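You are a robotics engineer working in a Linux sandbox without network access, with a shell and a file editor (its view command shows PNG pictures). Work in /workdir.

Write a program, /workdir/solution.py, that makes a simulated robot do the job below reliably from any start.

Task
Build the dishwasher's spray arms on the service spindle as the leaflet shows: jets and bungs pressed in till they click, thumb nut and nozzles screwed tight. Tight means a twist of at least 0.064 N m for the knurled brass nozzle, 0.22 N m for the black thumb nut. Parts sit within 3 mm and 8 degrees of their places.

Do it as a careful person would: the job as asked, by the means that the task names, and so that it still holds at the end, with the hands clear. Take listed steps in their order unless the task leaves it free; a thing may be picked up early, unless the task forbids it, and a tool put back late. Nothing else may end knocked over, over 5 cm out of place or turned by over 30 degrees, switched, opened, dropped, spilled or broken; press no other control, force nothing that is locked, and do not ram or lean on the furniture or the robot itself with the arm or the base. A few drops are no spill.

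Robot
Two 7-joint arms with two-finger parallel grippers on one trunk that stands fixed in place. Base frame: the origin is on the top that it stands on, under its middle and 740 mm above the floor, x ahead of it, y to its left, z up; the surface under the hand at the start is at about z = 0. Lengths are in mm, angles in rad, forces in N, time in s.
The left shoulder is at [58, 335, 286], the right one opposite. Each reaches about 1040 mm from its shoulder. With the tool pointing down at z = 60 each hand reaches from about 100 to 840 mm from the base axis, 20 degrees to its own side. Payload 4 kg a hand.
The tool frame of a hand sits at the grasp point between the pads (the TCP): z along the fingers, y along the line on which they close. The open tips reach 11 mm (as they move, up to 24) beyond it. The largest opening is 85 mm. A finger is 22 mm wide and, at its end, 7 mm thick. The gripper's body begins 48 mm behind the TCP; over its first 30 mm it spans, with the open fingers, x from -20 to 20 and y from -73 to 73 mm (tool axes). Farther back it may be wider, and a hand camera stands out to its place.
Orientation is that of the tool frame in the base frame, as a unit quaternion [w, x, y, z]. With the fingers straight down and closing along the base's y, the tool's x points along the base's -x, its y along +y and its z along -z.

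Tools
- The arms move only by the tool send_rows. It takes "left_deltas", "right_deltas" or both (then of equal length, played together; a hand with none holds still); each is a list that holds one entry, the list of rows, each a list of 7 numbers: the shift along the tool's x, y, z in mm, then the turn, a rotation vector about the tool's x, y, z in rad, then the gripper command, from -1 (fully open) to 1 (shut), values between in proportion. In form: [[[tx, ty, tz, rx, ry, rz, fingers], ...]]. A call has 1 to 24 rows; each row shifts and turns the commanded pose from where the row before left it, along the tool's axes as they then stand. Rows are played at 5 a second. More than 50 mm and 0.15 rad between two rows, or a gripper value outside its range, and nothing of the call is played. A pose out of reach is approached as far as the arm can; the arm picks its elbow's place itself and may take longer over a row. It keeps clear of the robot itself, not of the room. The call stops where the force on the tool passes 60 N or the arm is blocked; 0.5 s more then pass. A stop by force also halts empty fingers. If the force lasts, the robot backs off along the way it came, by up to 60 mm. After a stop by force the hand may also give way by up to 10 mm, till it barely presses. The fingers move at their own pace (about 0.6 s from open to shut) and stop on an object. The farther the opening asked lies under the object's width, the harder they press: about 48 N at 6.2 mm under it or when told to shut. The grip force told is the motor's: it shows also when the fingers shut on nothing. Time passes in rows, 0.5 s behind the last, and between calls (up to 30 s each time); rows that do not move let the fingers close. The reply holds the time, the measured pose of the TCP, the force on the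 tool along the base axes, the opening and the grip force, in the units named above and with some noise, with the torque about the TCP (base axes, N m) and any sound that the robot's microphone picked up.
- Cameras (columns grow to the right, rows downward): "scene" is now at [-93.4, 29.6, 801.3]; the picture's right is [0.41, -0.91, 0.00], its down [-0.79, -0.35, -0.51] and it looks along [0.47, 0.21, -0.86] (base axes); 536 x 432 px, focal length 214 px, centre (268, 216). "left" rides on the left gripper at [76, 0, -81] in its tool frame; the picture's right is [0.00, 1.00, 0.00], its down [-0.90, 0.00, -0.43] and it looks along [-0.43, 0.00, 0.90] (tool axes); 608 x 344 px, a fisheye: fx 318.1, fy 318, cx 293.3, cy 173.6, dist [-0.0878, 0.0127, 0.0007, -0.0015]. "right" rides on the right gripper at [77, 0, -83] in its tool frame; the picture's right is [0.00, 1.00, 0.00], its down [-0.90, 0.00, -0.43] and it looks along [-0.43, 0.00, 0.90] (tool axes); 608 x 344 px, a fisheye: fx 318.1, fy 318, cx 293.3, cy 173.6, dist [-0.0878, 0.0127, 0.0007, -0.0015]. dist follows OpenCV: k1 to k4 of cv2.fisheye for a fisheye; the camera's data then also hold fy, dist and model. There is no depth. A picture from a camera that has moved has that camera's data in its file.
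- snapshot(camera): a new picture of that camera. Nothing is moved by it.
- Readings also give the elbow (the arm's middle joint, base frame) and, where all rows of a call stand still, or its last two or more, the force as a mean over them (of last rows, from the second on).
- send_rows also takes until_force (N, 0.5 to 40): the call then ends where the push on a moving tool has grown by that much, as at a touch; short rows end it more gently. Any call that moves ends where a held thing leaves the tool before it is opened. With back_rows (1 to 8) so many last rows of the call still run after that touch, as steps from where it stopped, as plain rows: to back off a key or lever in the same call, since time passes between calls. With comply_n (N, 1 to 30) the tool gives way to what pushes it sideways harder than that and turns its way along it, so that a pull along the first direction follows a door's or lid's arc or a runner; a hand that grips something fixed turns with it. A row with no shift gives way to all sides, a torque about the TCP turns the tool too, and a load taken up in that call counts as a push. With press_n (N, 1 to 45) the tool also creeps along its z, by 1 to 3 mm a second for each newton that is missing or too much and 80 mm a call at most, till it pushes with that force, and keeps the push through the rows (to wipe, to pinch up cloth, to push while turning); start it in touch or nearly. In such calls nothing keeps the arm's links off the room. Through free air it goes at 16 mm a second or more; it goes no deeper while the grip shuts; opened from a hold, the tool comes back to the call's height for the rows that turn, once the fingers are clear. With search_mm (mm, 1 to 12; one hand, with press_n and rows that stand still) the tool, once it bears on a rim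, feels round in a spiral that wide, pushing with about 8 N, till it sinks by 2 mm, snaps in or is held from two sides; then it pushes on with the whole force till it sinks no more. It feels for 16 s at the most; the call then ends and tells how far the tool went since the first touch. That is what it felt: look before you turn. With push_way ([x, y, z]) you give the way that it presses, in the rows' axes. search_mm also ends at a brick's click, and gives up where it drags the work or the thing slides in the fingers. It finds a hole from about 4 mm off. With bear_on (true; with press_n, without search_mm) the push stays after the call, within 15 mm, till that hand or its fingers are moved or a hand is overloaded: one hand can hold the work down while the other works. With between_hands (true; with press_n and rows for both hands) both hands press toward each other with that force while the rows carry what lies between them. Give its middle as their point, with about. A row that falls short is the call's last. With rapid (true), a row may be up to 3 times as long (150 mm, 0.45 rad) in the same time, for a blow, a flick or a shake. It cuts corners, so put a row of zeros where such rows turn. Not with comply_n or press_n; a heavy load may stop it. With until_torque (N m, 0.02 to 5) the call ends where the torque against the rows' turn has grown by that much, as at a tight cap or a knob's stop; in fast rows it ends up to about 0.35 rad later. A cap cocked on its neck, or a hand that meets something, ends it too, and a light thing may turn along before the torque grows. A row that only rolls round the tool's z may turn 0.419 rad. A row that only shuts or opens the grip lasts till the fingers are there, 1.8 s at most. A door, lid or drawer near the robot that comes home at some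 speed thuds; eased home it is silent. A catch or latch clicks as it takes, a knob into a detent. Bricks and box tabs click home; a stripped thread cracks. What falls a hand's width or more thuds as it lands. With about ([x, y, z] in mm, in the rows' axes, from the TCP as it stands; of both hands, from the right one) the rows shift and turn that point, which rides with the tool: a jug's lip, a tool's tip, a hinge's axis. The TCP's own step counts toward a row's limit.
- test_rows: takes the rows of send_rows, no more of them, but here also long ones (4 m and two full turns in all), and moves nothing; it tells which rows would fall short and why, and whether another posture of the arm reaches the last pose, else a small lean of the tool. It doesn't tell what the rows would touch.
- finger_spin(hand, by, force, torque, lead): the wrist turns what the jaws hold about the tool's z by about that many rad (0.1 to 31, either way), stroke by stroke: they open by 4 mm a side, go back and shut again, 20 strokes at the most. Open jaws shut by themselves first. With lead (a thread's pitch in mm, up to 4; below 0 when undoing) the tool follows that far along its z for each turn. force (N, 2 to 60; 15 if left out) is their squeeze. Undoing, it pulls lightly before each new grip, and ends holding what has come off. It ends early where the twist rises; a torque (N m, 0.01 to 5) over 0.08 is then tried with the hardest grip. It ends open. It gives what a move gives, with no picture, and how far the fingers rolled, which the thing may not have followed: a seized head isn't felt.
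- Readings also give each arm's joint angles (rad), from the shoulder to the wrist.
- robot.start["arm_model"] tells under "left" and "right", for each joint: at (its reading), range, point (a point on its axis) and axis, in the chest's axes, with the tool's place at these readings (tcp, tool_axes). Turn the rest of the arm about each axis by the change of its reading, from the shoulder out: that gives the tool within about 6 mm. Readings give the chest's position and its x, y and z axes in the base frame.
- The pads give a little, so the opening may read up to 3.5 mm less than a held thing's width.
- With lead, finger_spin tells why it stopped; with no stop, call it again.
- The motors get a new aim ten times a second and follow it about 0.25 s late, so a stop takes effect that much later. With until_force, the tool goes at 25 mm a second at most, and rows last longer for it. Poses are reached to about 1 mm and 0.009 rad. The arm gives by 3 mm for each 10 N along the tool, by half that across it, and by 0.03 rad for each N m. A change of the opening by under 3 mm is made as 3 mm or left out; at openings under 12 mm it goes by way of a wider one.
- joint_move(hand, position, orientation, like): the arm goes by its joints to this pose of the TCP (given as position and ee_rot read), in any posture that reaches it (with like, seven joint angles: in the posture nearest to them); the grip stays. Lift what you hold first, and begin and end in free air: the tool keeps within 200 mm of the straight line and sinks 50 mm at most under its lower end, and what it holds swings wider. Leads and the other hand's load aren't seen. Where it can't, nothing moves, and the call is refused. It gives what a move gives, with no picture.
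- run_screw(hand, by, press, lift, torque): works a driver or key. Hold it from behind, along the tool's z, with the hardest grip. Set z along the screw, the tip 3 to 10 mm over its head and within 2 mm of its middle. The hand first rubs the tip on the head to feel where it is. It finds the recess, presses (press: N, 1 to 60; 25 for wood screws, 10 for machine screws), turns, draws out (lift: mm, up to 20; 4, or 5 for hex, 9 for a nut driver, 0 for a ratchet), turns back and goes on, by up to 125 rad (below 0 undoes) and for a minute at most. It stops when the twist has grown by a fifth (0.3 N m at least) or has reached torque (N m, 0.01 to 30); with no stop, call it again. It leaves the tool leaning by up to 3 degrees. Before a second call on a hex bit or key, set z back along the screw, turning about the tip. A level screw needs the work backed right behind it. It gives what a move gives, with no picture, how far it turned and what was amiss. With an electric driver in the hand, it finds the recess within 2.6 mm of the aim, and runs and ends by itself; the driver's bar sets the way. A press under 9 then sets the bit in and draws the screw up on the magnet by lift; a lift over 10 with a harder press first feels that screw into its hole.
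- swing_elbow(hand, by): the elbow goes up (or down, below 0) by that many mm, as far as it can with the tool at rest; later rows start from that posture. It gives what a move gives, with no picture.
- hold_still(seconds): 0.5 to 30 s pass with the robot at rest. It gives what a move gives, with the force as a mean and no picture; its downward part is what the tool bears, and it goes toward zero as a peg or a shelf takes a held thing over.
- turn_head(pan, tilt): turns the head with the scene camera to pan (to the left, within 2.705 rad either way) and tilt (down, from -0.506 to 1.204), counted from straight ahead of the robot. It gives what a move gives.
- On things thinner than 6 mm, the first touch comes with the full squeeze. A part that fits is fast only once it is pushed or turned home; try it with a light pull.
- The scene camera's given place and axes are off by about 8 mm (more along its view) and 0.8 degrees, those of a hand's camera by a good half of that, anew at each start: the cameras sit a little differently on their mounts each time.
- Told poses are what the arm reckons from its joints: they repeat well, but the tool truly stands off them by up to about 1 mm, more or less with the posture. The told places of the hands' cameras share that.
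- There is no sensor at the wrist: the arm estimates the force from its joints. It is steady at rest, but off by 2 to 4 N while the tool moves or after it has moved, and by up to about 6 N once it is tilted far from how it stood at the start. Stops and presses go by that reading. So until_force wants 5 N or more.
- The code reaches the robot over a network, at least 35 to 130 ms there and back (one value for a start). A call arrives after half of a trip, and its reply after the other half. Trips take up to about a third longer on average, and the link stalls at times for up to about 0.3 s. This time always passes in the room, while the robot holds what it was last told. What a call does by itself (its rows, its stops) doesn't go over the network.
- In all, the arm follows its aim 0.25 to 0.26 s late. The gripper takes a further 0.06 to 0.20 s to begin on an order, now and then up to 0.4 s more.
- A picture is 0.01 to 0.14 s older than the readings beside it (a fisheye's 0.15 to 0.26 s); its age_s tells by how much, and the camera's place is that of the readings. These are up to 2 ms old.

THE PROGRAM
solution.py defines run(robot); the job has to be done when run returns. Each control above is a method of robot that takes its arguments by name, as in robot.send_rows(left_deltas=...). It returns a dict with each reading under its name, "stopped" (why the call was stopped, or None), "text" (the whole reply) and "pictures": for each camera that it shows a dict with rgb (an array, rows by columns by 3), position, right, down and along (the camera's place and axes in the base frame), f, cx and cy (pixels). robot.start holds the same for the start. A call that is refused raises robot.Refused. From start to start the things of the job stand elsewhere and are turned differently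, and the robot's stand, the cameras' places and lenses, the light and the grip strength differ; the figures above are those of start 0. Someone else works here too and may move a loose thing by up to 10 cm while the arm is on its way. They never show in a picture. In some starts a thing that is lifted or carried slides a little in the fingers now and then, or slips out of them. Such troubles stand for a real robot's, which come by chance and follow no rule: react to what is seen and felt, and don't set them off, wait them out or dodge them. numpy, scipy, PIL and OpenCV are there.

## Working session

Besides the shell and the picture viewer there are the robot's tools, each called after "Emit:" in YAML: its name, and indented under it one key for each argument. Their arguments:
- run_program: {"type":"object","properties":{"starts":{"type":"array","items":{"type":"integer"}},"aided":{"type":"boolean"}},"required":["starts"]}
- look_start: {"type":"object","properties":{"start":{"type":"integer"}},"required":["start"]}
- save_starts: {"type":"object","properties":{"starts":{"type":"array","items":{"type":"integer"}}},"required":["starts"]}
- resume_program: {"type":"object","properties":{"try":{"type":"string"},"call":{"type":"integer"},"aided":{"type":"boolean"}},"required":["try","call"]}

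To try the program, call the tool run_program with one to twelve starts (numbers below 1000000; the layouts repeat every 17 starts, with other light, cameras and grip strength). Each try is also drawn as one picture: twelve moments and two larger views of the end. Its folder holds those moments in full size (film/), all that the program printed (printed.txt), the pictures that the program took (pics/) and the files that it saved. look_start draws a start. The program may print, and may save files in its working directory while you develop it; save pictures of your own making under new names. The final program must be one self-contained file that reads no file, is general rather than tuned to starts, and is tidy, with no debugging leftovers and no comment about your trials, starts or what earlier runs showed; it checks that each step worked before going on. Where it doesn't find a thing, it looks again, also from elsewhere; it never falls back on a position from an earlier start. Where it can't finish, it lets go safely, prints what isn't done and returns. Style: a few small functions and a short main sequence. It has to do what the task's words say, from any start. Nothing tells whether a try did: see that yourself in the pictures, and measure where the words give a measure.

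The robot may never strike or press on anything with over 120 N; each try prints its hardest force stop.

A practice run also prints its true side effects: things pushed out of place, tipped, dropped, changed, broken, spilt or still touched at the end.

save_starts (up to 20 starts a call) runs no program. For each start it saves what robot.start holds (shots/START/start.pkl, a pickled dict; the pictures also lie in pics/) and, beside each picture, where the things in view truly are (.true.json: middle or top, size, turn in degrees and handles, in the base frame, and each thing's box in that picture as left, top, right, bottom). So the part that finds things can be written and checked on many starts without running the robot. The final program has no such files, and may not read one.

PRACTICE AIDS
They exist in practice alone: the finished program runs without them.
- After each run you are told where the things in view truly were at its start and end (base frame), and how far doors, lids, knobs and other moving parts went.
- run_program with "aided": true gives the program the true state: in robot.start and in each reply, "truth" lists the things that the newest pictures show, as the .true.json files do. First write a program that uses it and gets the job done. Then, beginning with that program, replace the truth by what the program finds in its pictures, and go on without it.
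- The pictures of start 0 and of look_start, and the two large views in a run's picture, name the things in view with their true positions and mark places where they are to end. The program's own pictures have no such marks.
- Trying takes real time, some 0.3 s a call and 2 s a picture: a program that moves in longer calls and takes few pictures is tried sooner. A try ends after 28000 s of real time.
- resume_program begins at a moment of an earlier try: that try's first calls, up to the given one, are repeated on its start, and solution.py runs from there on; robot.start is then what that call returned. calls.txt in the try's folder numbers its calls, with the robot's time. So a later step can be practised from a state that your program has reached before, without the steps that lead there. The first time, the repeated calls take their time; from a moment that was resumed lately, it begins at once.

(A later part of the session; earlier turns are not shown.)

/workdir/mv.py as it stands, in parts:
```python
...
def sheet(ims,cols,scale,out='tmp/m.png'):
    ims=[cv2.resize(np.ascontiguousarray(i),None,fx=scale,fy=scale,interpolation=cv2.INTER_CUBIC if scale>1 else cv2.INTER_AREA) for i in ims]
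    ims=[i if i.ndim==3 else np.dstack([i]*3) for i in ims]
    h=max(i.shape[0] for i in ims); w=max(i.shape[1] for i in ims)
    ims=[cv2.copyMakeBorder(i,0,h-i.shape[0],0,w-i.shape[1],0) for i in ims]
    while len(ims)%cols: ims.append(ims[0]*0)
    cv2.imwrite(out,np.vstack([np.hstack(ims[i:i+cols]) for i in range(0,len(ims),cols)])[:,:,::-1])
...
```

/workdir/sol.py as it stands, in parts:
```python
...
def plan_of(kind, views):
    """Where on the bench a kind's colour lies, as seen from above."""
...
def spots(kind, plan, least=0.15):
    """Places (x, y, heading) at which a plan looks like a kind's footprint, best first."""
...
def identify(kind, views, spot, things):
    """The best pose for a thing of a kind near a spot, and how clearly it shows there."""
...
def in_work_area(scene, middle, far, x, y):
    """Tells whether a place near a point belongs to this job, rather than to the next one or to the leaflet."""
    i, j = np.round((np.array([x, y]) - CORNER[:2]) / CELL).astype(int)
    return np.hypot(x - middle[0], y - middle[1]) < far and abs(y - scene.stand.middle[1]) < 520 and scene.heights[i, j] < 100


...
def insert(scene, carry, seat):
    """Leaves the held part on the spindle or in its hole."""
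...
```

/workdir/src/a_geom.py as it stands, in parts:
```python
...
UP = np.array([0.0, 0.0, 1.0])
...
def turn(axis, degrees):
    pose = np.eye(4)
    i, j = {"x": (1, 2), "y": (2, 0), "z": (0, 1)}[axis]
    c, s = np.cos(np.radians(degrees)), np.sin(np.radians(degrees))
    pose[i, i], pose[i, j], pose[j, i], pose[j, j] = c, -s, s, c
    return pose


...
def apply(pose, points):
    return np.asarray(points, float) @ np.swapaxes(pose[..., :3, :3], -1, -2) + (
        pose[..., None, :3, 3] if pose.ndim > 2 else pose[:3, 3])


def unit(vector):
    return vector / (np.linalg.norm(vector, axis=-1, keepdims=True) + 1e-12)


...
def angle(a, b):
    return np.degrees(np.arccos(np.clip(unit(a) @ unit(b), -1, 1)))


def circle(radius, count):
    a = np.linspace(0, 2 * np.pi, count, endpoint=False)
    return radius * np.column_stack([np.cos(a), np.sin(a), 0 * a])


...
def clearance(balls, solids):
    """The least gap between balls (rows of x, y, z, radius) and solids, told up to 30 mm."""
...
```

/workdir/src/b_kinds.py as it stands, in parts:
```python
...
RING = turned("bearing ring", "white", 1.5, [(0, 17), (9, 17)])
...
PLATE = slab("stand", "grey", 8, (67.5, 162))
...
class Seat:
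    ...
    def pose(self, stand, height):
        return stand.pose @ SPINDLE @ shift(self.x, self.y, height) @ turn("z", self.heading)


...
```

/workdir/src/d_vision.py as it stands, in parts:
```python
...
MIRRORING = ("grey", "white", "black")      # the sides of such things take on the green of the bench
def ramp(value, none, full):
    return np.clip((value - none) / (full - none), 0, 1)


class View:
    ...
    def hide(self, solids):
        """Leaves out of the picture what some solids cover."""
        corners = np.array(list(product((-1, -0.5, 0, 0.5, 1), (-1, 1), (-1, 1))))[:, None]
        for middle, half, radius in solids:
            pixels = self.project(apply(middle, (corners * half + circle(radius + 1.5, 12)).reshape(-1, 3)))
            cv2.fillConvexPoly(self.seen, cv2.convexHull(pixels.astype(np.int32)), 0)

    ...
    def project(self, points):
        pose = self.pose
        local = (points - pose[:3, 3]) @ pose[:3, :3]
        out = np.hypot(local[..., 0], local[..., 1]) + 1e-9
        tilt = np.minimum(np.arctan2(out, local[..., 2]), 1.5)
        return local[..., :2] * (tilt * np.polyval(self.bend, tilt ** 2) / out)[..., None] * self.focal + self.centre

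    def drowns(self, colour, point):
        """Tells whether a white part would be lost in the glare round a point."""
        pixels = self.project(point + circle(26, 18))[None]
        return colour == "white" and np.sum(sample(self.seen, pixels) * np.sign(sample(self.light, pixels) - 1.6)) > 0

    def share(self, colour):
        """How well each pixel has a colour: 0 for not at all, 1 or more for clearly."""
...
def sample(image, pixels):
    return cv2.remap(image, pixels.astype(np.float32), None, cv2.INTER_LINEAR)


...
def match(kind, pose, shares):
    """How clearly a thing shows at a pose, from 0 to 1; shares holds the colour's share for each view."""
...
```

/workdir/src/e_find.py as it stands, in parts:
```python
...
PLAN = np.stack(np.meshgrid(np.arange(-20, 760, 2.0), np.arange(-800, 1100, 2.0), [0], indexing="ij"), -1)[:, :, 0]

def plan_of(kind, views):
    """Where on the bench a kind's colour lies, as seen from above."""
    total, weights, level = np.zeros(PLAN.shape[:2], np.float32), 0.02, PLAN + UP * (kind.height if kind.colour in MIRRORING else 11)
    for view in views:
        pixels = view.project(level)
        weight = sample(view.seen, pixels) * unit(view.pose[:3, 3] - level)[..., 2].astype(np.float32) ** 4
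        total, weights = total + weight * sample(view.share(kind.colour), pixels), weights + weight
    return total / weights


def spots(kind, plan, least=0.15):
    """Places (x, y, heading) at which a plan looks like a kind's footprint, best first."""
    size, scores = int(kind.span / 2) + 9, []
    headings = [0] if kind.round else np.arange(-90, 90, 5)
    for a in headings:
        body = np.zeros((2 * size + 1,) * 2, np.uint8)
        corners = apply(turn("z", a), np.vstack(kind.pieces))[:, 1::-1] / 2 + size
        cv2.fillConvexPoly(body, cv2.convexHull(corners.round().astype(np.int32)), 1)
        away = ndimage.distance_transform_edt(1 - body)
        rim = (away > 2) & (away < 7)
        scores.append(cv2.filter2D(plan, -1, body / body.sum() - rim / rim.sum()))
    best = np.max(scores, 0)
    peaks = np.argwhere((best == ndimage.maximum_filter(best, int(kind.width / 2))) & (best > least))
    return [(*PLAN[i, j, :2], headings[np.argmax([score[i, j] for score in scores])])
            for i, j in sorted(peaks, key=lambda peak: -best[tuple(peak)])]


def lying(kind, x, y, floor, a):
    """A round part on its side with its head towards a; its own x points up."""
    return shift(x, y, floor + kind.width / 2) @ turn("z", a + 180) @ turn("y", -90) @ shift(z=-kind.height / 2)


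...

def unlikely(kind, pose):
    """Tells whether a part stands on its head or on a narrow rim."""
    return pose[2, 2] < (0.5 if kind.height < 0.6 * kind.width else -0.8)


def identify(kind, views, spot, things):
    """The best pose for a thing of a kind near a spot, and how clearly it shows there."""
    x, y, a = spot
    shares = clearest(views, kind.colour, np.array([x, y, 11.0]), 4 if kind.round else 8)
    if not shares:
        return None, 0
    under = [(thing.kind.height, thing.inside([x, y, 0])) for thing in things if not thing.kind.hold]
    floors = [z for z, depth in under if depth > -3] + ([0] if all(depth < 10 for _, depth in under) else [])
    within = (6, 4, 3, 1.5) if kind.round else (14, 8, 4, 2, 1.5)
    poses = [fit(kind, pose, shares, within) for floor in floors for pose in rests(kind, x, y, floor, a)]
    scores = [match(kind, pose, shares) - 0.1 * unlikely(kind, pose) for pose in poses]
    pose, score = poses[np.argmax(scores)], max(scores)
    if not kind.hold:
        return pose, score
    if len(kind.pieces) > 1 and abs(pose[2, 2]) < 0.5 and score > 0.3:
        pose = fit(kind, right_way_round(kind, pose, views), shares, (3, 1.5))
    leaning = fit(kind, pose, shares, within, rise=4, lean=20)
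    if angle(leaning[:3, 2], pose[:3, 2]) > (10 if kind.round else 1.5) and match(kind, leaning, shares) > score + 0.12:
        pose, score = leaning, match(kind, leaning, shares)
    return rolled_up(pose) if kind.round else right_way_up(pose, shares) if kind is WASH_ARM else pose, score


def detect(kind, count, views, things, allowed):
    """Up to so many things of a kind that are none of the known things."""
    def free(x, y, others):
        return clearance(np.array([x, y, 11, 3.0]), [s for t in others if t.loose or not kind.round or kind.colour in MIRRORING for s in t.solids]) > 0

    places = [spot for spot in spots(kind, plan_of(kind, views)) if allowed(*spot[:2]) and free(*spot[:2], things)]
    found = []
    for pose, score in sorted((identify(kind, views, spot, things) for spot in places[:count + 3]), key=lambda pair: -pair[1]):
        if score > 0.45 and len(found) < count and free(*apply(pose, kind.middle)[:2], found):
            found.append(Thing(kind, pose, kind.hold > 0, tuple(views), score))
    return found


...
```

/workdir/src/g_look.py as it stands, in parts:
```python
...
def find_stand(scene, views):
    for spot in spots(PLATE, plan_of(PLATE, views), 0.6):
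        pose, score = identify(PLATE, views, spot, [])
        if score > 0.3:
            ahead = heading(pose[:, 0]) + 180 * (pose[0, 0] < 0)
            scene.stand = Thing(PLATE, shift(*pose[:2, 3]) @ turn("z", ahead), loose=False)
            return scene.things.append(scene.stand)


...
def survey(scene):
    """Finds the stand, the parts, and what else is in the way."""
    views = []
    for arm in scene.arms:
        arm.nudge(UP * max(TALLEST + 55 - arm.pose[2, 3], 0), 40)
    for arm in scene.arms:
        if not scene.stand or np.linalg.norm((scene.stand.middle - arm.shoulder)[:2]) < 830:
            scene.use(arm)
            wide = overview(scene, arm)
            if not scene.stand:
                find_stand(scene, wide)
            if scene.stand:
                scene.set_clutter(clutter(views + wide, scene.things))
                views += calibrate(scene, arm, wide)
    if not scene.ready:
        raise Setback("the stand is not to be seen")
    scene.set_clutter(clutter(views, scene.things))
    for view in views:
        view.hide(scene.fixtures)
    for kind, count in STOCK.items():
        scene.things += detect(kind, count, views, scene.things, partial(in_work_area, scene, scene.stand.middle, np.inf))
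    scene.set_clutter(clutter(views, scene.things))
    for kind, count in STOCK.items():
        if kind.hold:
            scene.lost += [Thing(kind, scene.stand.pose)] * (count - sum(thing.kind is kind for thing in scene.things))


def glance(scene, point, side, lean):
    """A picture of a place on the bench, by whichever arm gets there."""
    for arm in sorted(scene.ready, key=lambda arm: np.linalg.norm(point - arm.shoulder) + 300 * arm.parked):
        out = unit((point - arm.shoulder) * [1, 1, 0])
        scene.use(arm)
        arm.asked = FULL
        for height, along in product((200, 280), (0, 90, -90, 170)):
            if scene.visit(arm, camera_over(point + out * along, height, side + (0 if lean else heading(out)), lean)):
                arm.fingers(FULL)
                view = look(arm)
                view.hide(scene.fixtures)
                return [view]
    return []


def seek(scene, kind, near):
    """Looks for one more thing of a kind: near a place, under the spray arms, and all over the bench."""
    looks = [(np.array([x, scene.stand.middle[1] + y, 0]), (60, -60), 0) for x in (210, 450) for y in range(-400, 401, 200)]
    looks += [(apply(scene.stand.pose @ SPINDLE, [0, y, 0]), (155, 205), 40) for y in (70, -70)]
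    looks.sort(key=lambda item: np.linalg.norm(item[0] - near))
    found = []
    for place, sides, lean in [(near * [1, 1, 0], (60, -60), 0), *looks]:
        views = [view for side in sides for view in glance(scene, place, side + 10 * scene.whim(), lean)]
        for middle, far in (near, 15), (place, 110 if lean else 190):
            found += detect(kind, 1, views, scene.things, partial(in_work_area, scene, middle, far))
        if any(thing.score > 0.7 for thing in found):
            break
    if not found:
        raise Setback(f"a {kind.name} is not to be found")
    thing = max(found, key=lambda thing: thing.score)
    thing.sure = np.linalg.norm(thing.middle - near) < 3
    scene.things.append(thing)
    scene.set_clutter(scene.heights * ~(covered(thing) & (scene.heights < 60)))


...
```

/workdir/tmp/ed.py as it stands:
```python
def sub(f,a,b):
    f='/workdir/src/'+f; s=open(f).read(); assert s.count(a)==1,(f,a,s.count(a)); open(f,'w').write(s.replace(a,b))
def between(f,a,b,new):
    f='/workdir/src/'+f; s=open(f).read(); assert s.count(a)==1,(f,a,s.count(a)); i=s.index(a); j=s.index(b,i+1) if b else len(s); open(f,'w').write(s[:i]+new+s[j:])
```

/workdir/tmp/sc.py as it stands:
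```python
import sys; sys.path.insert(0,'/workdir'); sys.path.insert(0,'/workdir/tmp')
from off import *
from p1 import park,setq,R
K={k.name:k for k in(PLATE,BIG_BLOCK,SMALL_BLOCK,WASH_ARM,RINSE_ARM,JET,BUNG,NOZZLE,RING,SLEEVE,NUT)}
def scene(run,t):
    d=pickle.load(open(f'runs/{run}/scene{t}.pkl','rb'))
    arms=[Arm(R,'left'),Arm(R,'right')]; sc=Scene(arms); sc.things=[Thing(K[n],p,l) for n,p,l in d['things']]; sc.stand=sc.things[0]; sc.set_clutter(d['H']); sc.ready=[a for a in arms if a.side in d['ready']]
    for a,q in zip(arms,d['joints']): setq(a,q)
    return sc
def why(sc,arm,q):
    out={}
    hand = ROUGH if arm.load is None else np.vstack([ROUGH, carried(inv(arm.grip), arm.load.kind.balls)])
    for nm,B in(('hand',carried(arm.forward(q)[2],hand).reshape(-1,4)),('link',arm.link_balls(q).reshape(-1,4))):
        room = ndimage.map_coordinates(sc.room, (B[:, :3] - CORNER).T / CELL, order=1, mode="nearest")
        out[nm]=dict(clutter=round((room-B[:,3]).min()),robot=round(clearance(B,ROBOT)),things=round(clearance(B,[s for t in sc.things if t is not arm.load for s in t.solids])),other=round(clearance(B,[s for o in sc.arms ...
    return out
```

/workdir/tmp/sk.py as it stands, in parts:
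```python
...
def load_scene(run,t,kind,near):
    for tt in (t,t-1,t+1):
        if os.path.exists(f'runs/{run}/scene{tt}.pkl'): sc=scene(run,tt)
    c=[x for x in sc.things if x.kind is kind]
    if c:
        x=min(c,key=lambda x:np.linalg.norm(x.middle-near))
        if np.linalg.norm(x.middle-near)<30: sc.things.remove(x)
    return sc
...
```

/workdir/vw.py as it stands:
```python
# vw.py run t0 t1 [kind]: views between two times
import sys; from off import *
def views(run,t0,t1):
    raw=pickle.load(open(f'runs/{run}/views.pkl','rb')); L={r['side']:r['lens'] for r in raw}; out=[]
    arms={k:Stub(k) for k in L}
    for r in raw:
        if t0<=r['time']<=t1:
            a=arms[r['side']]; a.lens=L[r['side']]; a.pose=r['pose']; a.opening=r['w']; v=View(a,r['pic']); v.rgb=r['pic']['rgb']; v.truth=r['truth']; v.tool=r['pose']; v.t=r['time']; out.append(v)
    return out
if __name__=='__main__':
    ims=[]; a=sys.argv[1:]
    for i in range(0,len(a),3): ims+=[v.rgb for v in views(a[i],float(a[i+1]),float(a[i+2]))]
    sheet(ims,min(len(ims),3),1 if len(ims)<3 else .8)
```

```bash
cd /workdir; cat > tmp/w3.py <<'E'
import sys; sys.path.insert(0,'/workdir'); sys.path.insert(0,'/workdir/tmp')
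from sk import *
run='033_start48'; sc=load_scene(run,120,RING,np.array([349,361,140.])); V=views(run,130,300)
for v in V: v.hide(sc.fixtures)
ims=[]
for i in (0,3,6,8):
    W=V[i:i+2]; pl=plan_of(RING,W); S=[s for s in spots(RING,pl) if in_work_area(sc,np.array([350,360]),190,*s[:2])]
    print(i,np.array(S)[:8,:2].tolist(), [v.drowns('white',np.array([405,361,11.])) for v in W])
    p,s=identify(RING,W,(405,361,0),sc.things); print('   ',p is not None and p[:3,3],s)
    ims.append(np.dstack([np.clip(pl[110:310,480:720]*100,0,255).astype(np.uint8)]*3))
sheet(ims,4,1.5)
E
python3 tmp/w3.py
```

```text
0 [[306.0, 446.0], [304.0, 480.0], [302.0, 414.0], [382.0, 438.0], [304.0, 310.0], [378.0, 276.0], [372.0, 522.0], [306.0, 354.0]] [np.True_, np.False_]
    [406.13 361.23   8.  ] 0.8495843833513541
3 [[378.0, 440.0], [306.0, 446.0], [372.0, 402.0], [306.0, 312.0], [354.0, 528.0], [306.0, 392.0], [408.0, 278.0], [410.0, 522.0]] [np.True_, np.False_]
    [405.4  360.91   8.  ] 0.9366615557043696
6 [[404.0, 464.0], [306.0, 398.0], [378.0, 398.0], [404.0, 384.0], [308.0, 456.0], [248.0, 390.0], [380.0, 276.0], [408.0, 278.0]] [np.True_, np.False_]
    [405.58 360.81   8.  ] 0.9789965284420049
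8 [[376.0, 446.0], [308.0, 452.0], [412.0, 380.0], [406.0, 336.0], [380.0, 276.0], [408.0, 278.0], [408.0, 484.0], [248.0, 416.0]] [np.False_, np.True_]
    False 0
```

View /workdir/tmp/m.png

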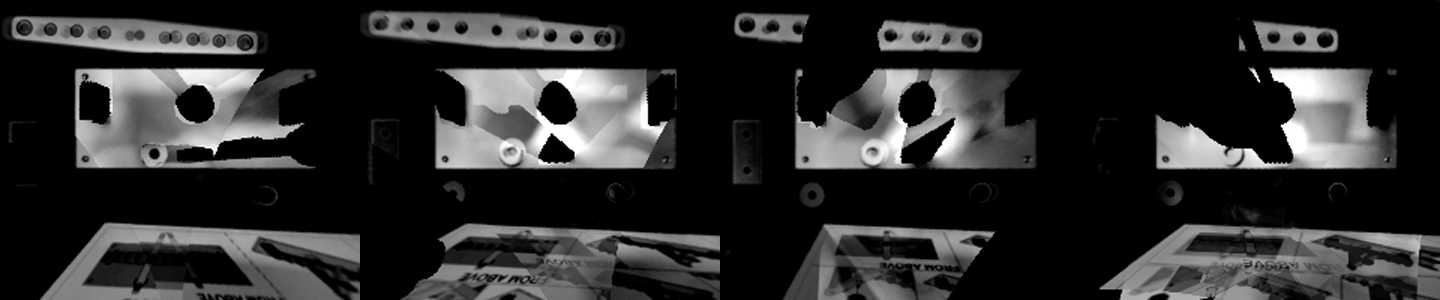

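```bash
cd /workdir; python3 - <<'E'
import sys; sys.path.insert(0,'/workdir/tmp')
from ed import *
between('e_find.py','def spots(','def lying(','''def roundness(kind, plan):
    """How much more of its colour a plan shows just inside a round part than outside it, on nearly all sides."""
    soft, ways = cv2.blur(plan, (3, 3)), circle(0.5, 12)[:, :2]
    inner, outer = ([np.roll(soft, (way * radius).round().astype(int), (0, 1)) for way in ways]
                    for radius in (0.3 * kind.width, kind.width / 2 + 9))
    return np.sort(np.subtract(inner, outer), 0)[3]


def likeness(kind, plan, a):
    """How much more of its colour a plan shows on a flat thing's footprint than around it."""
    size = int(kind.span / 2) + 9
    body = np.zeros((2 * size + 1,) * 2, np.uint8)
    corners = apply(turn("z", a), kind.pieces[0])[:, 1::-1] / 2 + size
    cv2.fillConvexPoly(body, cv2.convexHull(corners.round().astype(np.int32)), 1)
    away = ndimage.distance_transform_edt(1 - body)
    rim = (away > 2) & (away < 7)
    return cv2.filter2D(plan, -1, body / body.sum() - rim / rim.sum())


def spots(kind, plan, least=0.1):
    """Places (x, y, heading) at which a plan looks like a kind, best first."""
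    headings = np.arange(-90, 90, 5)
    scores = [roundness(kind, plan)] if kind.round else [likeness(kind, plan, a) for a in headings]
    best = np.max(scores, 0)
    peaks = np.argwhere((best == ndimage.maximum_filter(best, int(kind.width / 2))) & (best > least))
    return [(*PLAN[i, j, :2], headings[np.argmax([score[i, j] for score in scores])])
            for i, j in sorted(peaks, key=lambda peak: -best[tuple(peak)])]


''')
E
cat > tmp/w3.py <<'E'
import sys; sys.path.insert(0,'/workdir'); sys.path.insert(0,'/workdir/tmp')
from sk import *
run='033_start48'; sc=load_scene(run,120,RING,np.array([349,361,140.])); V=views(run,130,900)
for v in V: v.hide(sc.fixtures)
P=np.array([405.5,361,11.])
for i in range(len(V)-1):
    W=V[i:i+2]
    if not any(sample(v.seen,v.project(P[None,None]))[0,0] and np.linalg.norm(v.pose[:3,3]-P)<330 for v in W): continue
    pl=plan_of(RING,W); S=[s for s in spots(RING,pl) if in_work_area(sc,P,190,*s[:2])]; R=roundness(RING,pl)
    rank=[j for j,s in enumerate(S) if np.hypot(*(s[:2]-P[:2]))<8]
    print(i,len(S),rank,'%.2f'%R[208:218,576:586].max(),[bool(v.drowns('white',P)) for v in W])
E
python3 tmp/w3.py
```

```text
0 26 [] 0.43 [True, False]
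1 28 [7] 0.69 [False, False]
2 27 [] 0.90 [False, True]
3 26 [13] 0.45 [True, False]
4 22 [7] 0.56 [False, False]
5 23 [] 0.00 [False, True]
6 21 [9] 0.46 [True, False]
9 29 [] 0.33 [True, False]
10 26 [] 0.44 [False, True]
11 26 [] 0.31 [True, False]
12 24 [] 0.54 [False, False]
13 19 [] 0.71 [False, True]
14 23 [] 0.27 [True, False]
15 23 [] 0.33 [False, True]
16 23 [19] 0.20 [True, False]
17 27 [] 0.29 [False, False]
18 19 [] 1.31 [False, False]
20 11 [] 1.68 [False, False]
21 24 [] 0.33 [False, True]
22 28 [] 0.63 [True, False]
23 28 [2] 1.01 [False, False]
24 25 [3] 0.98 [False, False]
27 29 [] 0.44 [False, False]
28 20 [] 1.03 [False, False]
29 19 [1] 1.25 [False, False]
31 23 [] 0.15 [False, True]
32 28 [23] 0.28 [True, False]
33 26 [2] 0.86 [False, False]
34 27 [10] 0.70 [False, False]
36 26 [] 0.05 [True, False]
37 29 [] 0.10 [False, False]
54 21 [] 1.06 [False, False]
55 19 [] 1.44 [False, False]
56 16 [] 1.45 [False, False]
63 22 [] 0.28 [True, False]
64 22 [] 0.45 [False, False]
65 21 [] 1.56 [False, False]
71 28 [1] 0.94 [False, False]
72 27 [2] 0.97 [False, False]
```

```bash
cd /workdir; cat > tmp/w3.py <<'E'
import sys; sys.path.insert(0,'/workdir'); sys.path.insert(0,'/workdir/tmp')
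from sk import *
run='033_start48'; sc=load_scene(run,120,RING,np.array([349,361,140.])); V=views(run,130,900)
for v in V: v.hide(sc.fixtures)
P=np.array([405.5,361,11.]); ims=[]
for i in range(len(V)-1):
    W=V[i:i+1]
    if not any(sample(v.seen,v.project(P[None,None]))[0,0] and np.linalg.norm(v.pose[:3,3]-P)<330 and not v.drowns('white',P) for v in W): continue
    pl=plan_of(RING,W); S=[s for s in spots(RING,pl) if in_work_area(sc,P,190,*s[:2])]; R=roundness(RING,pl)
    rank=[j for j,s in enumerate(S) if np.hypot(*(s[:2]-P[:2]))<12]
    print(i,len(S),rank,'%.2f'%R[208:218,576:586].max())
    if len(ims)<8: ims+=[np.dstack([np.clip(x[110:310,480:720]*100,0,255).astype(np.uint8)]*3) for x in (pl,R*2)]
sheet(ims,4,1.5)
E
python3 tmp/w3.py
```

```text
1 24 [6] 0.97
4 20 [8] 0.65
5 9 [0] 1.30
10 22 [8] 0.70
12 23 [9] 0.54
15 25 [14] 0.54
17 22 [] 0.26
18 20 [] 1.35
21 3 [] 0.25
23 20 [0] 1.47
24 27 [5] 0.82
28 22 [1] 1.09
29 20 [1] 1.49
34 24 [] 0.79
37 22 [] 0.05
55 16 [] 0.64
56 17 [0] 1.45
64 20 [10] 0.57
65 20 [0] 1.56
72 27 [5] 0.87
```

View /workdir/tmp/m.png

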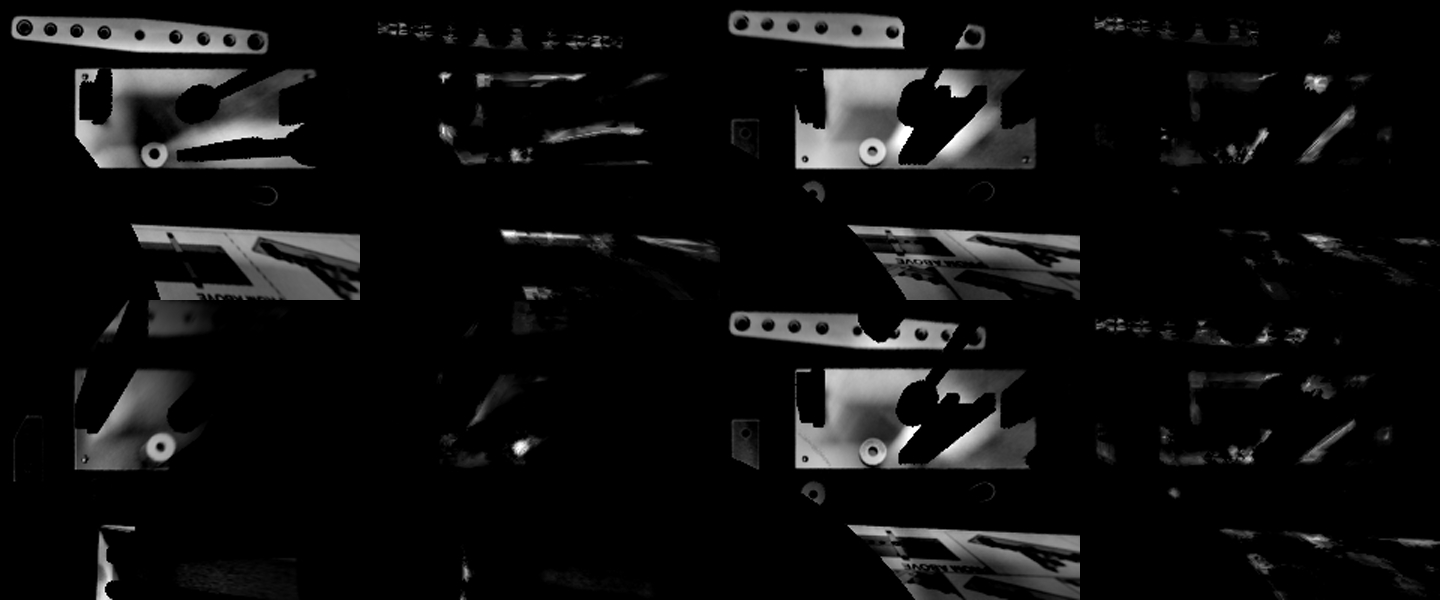

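```bash
cd /workdir; cat > tmp/w3.py <<'E'
import sys; sys.path.insert(0,'/workdir'); sys.path.insert(0,'/workdir/tmp')
from sk import *
run='033_start48'; sc=load_scene(run,120,RING,np.array([349,361,140.])); V=views(run,130,900)
for v in V: v.hide(sc.fixtures)
P=np.array([405.5,361,11.]); ims=[]
def rim(kind,view,z):
    level=PLAN+UP*z; px=view.project(level)
    plan=sample(view.share(kind.colour),px); seen=sample(view.seen,px)*unit(view.pose[:3,3]-level)[...,2].astype(np.float32)**2
    slopes=np.gradient(plan); tot=0
    for way in circle(1,16)[:,:2]:
        drop=np.clip(-(way[0]*slopes[0]+way[1]*slopes[1]),0,.15).astype(np.float32)*seen
        tot=tot+np.max([np.roll(drop,-(way*r/2).round().astype(int),(0,1)) for r in kind.width/2+np.array([-2,0,2])],0)
    return tot/16/.15
def rank(best,win):
    peaks=np.argwhere((best==ndimage.maximum_filter(best,win))&(best>.1)); peaks=sorted(peaks,key=lambda p:-best[tuple(p)])
    S=[PLAN[i,j,:2] for i,j in peaks if in_work_area(sc,P,190,*PLAN[i,j,:2])]
    return len(S),[j for j,s in enumerate(S) if np.hypot(*(s-P[:2]))<7][:1]
for i in range(len(V)-1):
    W=V[i:i+2]
    if not any(sample(v.seen,v.project(P[None,None]))[0,0] and np.linalg.norm(v.pose[:3,3]-P)<330 and not v.drowns('white',P) for v in W): continue
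    pl=plan_of(RING,W); t=time.time(); r=np.max([rim(RING,v,13) for v in W],0); t=time.time()-t
    print(i,'old',rank(likeness(RING,pl,0),5),'round',rank(roundness(RING,pl),5),'rim',rank(r,9),'%.2f %.1fs'%(r[208:218,576:586].max(),t))
E
python3 tmp/w3.py
```

```text
0 old (37, []) round (83, []) rim (49, [0]) 0.81 0.1s
1 old (32, [7]) round (90, []) rim (50, [0]) 0.81 0.1s
3 old (35, [11]) round (77, [24]) rim (59, [2]) 0.74 0.1s
4 old (28, [10]) round (67, []) rim (54, [2]) 0.74 0.1s
5 old (32, []) round (68, []) rim (58, [5]) 0.67 0.1s
9 old (36, []) round (82, [43]) rim (63, [0]) 0.76 0.1s
10 old (35, [15]) round (97, [41]) rim (56, [0]) 0.76 0.1s
11 old (34, [16]) round (69, [42]) rim (69, [3]) 0.71 0.1s
12 old (26, [15]) round (77, [19]) rim (67, [3]) 0.71 0.1s
14 old (31, [19]) round (75, [48]) rim (60, [1]) 0.84 0.1s
15 old (31, [16]) round (80, [36]) rim (67, [1]) 0.84 0.1s
16 old (33, []) round (67, []) rim (62, [1]) 0.82 0.1s
17 old (32, [19]) round (79, [43]) rim (61, [1]) 0.82 0.1s
18 old (31, []) round (82, []) rim (40, [21]) 0.31 0.1s
20 old (14, []) round (22, []) rim (34, [1]) 0.61 0.1s
21 old (29, []) round (63, []) rim (41, [11]) 0.54 0.1s
22 old (31, []) round (84, []) rim (47, [4]) 0.72 0.1s
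23 old (28, [2]) round (87, [2]) rim (45, [0]) 0.93 0.1s
24 old (27, [3]) round (67, [5]) rim (41, [0]) 0.93 0.1s
27 old (31, []) round (79, []) rim (58, [13]) 0.51 0.1s
28 old (31, []) round (61, []) rim (65, [7]) 0.49 0.1s
29 old (32, []) round (58, [1]) rim (65, [5]) 0.48 0.1s
33 old (35, [4]) round (72, [3]) rim (44, [0]) 0.93 0.1s
34 old (29, [6]) round (82, [14]) rim (40, [0]) 0.93 0.1s
36 old (38, []) round (76, []) rim (59, [1]) 0.74 0.1s
37 old (37, []) round (75, []) rim (55, [1]) 0.74 0.1s
54 old (32, []) round (72, []) rim (41, [3]) 0.35 0.1s
55 old (32, []) round (59, []) rim (39, [5]) 0.35 0.1s
56 old (23, []) round (48, []) rim (30, [6]) 0.34 0.1s
63 old (30, [22]) round (85, [46]) rim (66, [2]) 0.73 0.1s
64 old (27, [15]) round (70, [27]) rim (61, [2]) 0.73 0.1s
65 old (29, []) round (58, []) rim (41, [0]) 0.41 0.1s
71 old (31, [2]) round (90, [2]) rim (43, [0]) 0.89 0.1s
72 old (27, [1]) round (75, [3]) rim (46, [0]) 0.89 0.1s
```

```bash
cd /workdir; python3 - <<'E'
import sys; sys.path.insert(0,'/workdir/tmp')
from ed import *
between('e_find.py','def plan_of(','def lying(','''def plan_of(kind, views, measure):
    """A measure of a kind's colour all over the bench, as seen from above."""
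    level = PLAN + UP * (kind.height if kind.colour in MIRRORING else 11)
    total, weights = np.zeros(PLAN.shape[:2], np.float32), 0.02
    for view in views:
        pixels = view.project(level)
        seen = sample(view.seen, pixels)
        weight = seen * unit(view.pose[:3, 3] - level)[..., 2].astype(np.float32) ** 4
        total, weights = total + weight * measure(sample(view.share(kind.colour), pixels), seen), weights + weight
    return total / weights


def roundness(radius, plan, seen):
    """For each place of a plan: on how much of a circle round it the colour falls off sharply."""
    slopes, votes = np.dstack(np.gradient(plan)), 0
    for way in circle(1, 16)[:, :2].astype(np.float32):
        drop = ramp(slopes @ -way, 0, 0.15) * seen
        votes += np.max([np.roll(drop, np.round(way * (radius + more) / -2).astype(int), (0, 1)) for more in (-2, 0, 2)], 0)
    return votes / 16


def likeness(kind, plan, a):
    """For each place of a plan: how much more colour lies on a kind's footprint than around it."""
    size = int(kind.span / 2) + 9
    body = np.zeros((2 * size + 1,) * 2, np.uint8)
    corners = apply(turn("z", a), np.vstack(kind.pieces))[:, 1::-1] / 2 + size
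    cv2.fillConvexPoly(body, cv2.convexHull(corners.round().astype(np.int32)), 1)
    away = ndimage.distance_transform_edt(1 - body)
    rim = (away > 2) & (away < 7)
    return cv2.filter2D(plan, -1, body / body.sum() - rim / rim.sum())


def spots(kind, views, least=0.15):
    """Places (x, y, heading) at which the pictures look like a kind, best first."""
    headings = [0] if kind.round else np.arange(-90, 90, 5)
    if kind.round and kind.colour in MIRRORING:     # the stand's plate can be as white or as black
        scores = [plan_of(kind, views, partial(roundness, kind.width / 2))]
    else:
        plan = plan_of(kind, views, lambda share, _: share)
        scores = [likeness(kind, plan, a) for a in headings]
    best = np.max(scores, 0)
    peaks = np.argwhere((best == ndimage.maximum_filter(best, int(kind.width / 2))) & (best > least))
    return [(*PLAN[i, j, :2], headings[np.argmax([score[i, j] for score in scores])])
            for i, j in sorted(peaks, key=lambda peak: -best[tuple(peak)])]


''')
sub('e_find.py','spots(kind, plan_of(kind, views))','spots(kind, views)')
sub('g_look.py','spots(PLATE, plan_of(PLATE, views), 0.6)','spots(PLATE, views, 0.6)')
sub('e_find.py','places[:count + 3]','places[:count + 5]')
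sub('e_find.py','within = (6, 4, 3, 1.5) if kind.round else (14, 8, 4, 2, 1.5)','within = (14, 8, 4, 2, 1.5) if not kind.round else (kind.width / 3, 4, 3, 1.5)')
sub('g_look.py','''                view.hide(scene.fixtures)
                return [view]''','''                return [view]''')
sub('g_look.py','''        for middle, far in (near, 15), (place''','''        for view in views:
            view.hide(scene.fixtures + lookalikes(scene, kind))
        for middle, far in (near, 15), (place''')
sub('g_look.py','''def seek(scene''','''def lookalikes(scene, kind):
    """The solids of known things that the colour does not tell from a kind."""
    return [s for thing in scene.things for s in thing.solids
            if thing.kind.colour == kind.colour or kind.colour == "grey" and thing.kind.colour in MIRRORING]


def seek(scene''')
E
cat > tmp/w3.py <<'E'
import sys; sys.path.insert(0,'/workdir'); sys.path.insert(0,'/workdir/tmp')
from sk import *
run='033_start48'; sc=load_scene(run,120,RING,np.array([349,361,140.])); V=views(run,130,900)
for v in V: v.hide(sc.fixtures+lookalikes(sc,RING))
P=np.array([405.5,361,11.]); ims=[]
for i in range(0,len(V)-1,2):
    W=V[i:i+2]
    vis=[bool(sample(v.seen,v.project(P[None,None]))[0,0] and np.linalg.norm(v.pose[:3,3]-P)<330 and not v.drowns('white',P)) for v in W]
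    t=time.time(); f=detect(RING,2,W,sc.things,partial(in_work_area,sc,W[0].pose[:3,3],260))
    print(i,vis,[(x.middle.round(1).tolist(),round(x.pose[2,2],1),round(x.score,2)) for x in f],'%.1fs'%(time.time()-t))
E
sed -i 's/for v in V: v.hide(sc.fixtures)/for v in V: v.hide(sc.fixtures+lookalikes(sc,kind))/' tmp/sk.py
python3 tmp/w3.py > tmp/o1.txt & python3 tmp/v1.py 033_start48 033_start50 033_start46 033_start47 033_start51 033_start55 033_start57 033_start66; wait; sed 's/np.float64//g' tmp/o1.txt
```

```text
033_start48 18 18 [] 11s
033_start50 18 18 [] 11s
033_start46 17 17 [] 11s
033_start47 18 18 [] 11s
033_start51 18 18 [] 11s
033_start55 18 18 [] 11s
033_start57 18 18 ['wash arm [102.9 518.1  10.8] d 2.9 hd -20.7->-116'] 10s
033_start66 18 18 [] 11s
0 [False, True] [] 0.2s
2 [False, False] [] 0.2s
4 [True, True] [([509.9, 402.9, 17.0], (0.0), (0.57)), ([542.0, 418.7, 17.0], (-0.0), (0.56))] 0.2s
6 [False, False] [([509.9, 402.9, 17.0], (-0.0), (0.5))] 0.2s
8 [False, False] [] 0.2s
10 [True, False] [([516.6, 553.3, 20.8], (0.1), (0.63))] 0.3s
12 [True, False] [] 0.3s
14 [False, True] [] 0.2s
16 [False, True] [] 0.3s
18 [True, False] [] 0.1s
20 [False, True] [([524.2, 357.0, 16.3], (0.2), (0.76))] 0.1s
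22 [False, True] [] 0.2s
24 [True, False] [] 0.2s
26 [False, False] [] 0.3s
28 [True, True] [] 0.2s
30 [False, False] [] 0.2s
32 [False, False] [([530.7, 600.8, 17.2], (-0.1), (0.58))] 0.3s
34 [True, False] [] 0.2s
36 [False, True] [] 0.2s
38 [False, False] [] 0.1s
40 [False, False] [] 0.1s
42 [False, False] [([224.2, -66.1, 17.0], (0.0), (0.72))] 0.1s
44 [False, False] [] 0.1s
46 [False, False] [] 0.3s
48 [False, False] [([524.5, 373.0, 4.5], (0.9), (0.46))] 0.2s
50 [False, False] [([348.0, -66.1, 17.0], (0.0), (0.59)), ([235.8, -66.1, 17.0], (0.0), (0.54))] 0.2s
52 [False, False] [] 0.2s
54 [False, True] [] 0.2s
56 [True, False] [] 0.2s
58 [False, False] [([308.3, 576.5, 14.5], (-0.3), (0.54))] 0.2s
60 [False, False] [([528.1, 566.5, 17.3], (-0.2), (0.45))] 0.2s
62 [False, False] [([528.0, 529.4, 4.4], (0.4), (0.48))] 0.2s
64 [True, True] [([525.5, 401.6, 17.0], (-0.0), (0.53))] 0.3s
66 [False, False] [] 0.1s
68 [False, False] [] 0.2s
70 [False, False] [([532.1, 410.5, 4.5], (1.0), (0.47))] 0.1s
72 [True, False] [] 0.2s
74 [False, False] [([369.6, 265.0, 4.5], (0.6), (0.46))] 0.2s
76 [False, False] [([525.3, 332.1, 17.0], (0.0), (0.49))] 0.1s
78 [False, False] [([307.3, 576.4, 8.8], (-0.2), (0.66))] 0.2s
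```

```bash
cd /workdir; python3 - <<'E'
import sys; sys.path.insert(0,'/workdir/tmp')
from ed import *
between('e_find.py','def unlikely(','def identify(','''def doubt(kind, pose):
    """What speaks against a part standing on its head or on a narrow rim."""
    if pose[2, 2] < -0.8:
        return 0.1
    return max(0.6 - kind.height / kind.width, 0) if kind.round and pose[2, 2] < 0.5 else 0


''')
sub('e_find.py','0.1 * unlikely(kind, pose)','doubt(kind, pose)')
sub('e_find.py','''    if angle(leaning[:3, 2], pose[:3, 2]) > (10 if kind.round else 1.5) and match(kind, leaning, shares) > score + 0.12:
        pose, score = leaning, match(kind, leaning, shares)
''','''    better = match(kind, leaning, shares) - doubt(kind, leaning)
    if angle(leaning[:3, 2], pose[:3, 2]) > (10 if kind.round else 1.5) and better > score + 0.12:
        pose, score = leaning, better
''')
sub('e_find.py','''        return clearance(np.array([x, y, 11, 3.0]), [s for t in others if t.loose or not kind.round or kind.colour in MIRRORING for s in t.solids]) > 0
''','''        solids = [s for t in others if t.loose or not kind.round or kind.colour in MIRRORING for s in t.solids]
        return clearance(np.array([x, y, 12 if kind.round else 10, 3.0]), solids) > 0
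''')
E
python3 tmp/w3.py | sed 's/np.float64//g' | grep -v '\[\] ' & python3 tmp/sk.py 2 033_start50; wait
```

```text
033_start50 250.2 seek -> wash arm [343.5 162.3  19. ] tilt 0 hd -88.8  (2.5s)
      look 0 [234.9 132.8  20.5] up [-0.99 -0.12  0.  ] x [ 0.12 -0.99 -0.  ] score 0.72
      look 1 [234.9 130.8  20.6] up [-0.99 -0.12  0.  ] x [ 0.12 -0.99 -0.  ] score 0.60
033_start50 289.5 !! SETBACK a wash arm is not to be found
      look 0 [234.7 131.2  20.5] up [-0.99 -0.12 -0.  ] x [ 0.12 -0.99  0.  ] score 0.82
      look 1 [236.4 127.1  20.5] up [-0.99 -0.13 -0.  ] x [ 0.13 -0.99 -0.03] score 0.81
      look 2 [235.4 135.   20.5] up [-0.99 -0.12  0.  ] x [ 0.12 -0.99 -0.  ] score 0.67
      look 3 [234.6 131.3  20.5] up [-0.99 -0.12 -0.  ] x [ 0.12 -0.99  0.  ] score 0.75
      look 3 [562.2  55.5  20.5] up [ 1.   -0.03 -0.  ] x [-0.03 -1.   -0.03] score 0.46
      look 4 [236.4 130.2  20.5] up [-0.99 -0.12 -0.  ] x [ 0.12 -0.99 -0.03] score 0.79
      look 6 [242.8  79.3  20.5] up [0.99 0.12 0.  ] x [ 0.12 -0.99 -0.03] score 0.66
      look 7 [543.2 247.8  20.5] up [1.   0.01 0.  ] x [-0.01  1.    0.03] score 0.48
      look 8 [231.3 163.5  20.5] up [-1.   -0.09 -0.  ] x [ 0.09 -1.   -0.03] score 0.64
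      look 11 [449.4 638.3  20.5] up [-0.01  1.   -0.  ] x [ 1.    0.01 -0.03] score 0.45
      look 12 [194.9 646.6  20.5] up [-0.01  1.    0.  ] x [ 1.    0.01 -0.03] score 0.52
0 [False, True] [([406.1, 361.2, 12.5], (1.0), (0.85))] 0.3s
4 [True, True] [([405.5, 361.0, 12.5], (1.0), (0.93))] 0.2s
6 [False, False] [([405.6, 360.8, 12.5], (1.0), (0.98))] 0.2s
10 [True, False] [([405.0, 361.0, 12.5], (1.0), (0.94))] 0.3s
12 [True, False] [([405.7, 361.2, 12.5], (1.0), (0.91))] 0.2s
14 [False, True] [([405.2, 360.8, 12.5], (1.0), (0.81))] 0.3s
16 [False, True] [([405.1, 361.0, 12.5], (1.0), (0.74))] 0.3s
20 [False, True] [([405.2, 360.7, 12.5], (1.0), (0.98))] 0.2s
22 [False, True] [([405.4, 361.1, 12.5], (1.0), (0.98))] 0.3s
24 [True, False] [([405.5, 361.2, 12.5], (1.0), (0.81))] 0.2s
28 [True, True] [([404.4, 360.9, 12.5], (1.0), (0.92))] 0.3s
32 [False, False] [([405.7, 361.0, 12.5], (1.0), (0.98))] 0.2s
34 [True, False] [([405.7, 361.4, 12.5], (1.0), (0.73))] 0.3s
42 [False, False] [([224.2, -66.1, 17.0], (0.0), (0.48))] 0.1s
48 [False, False] [([405.7, 361.5, 12.5], (1.0), (0.97))] 0.2s
64 [True, True] [([405.2, 361.2, 12.4], (1.0), (0.92))] 0.3s
70 [False, False] [([404.2, 360.6, 12.5], (1.0), (0.97)), ([532.1, 410.5, 4.5], (1.0), (0.47))] 0.2s
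72 [True, False] [([405.4, 361.2, 12.5], (1.0), (0.88))] 0.2s
74 [False, False] [([369.6, 265.0, 4.5], (0.6), (0.46))] 0.2s
```

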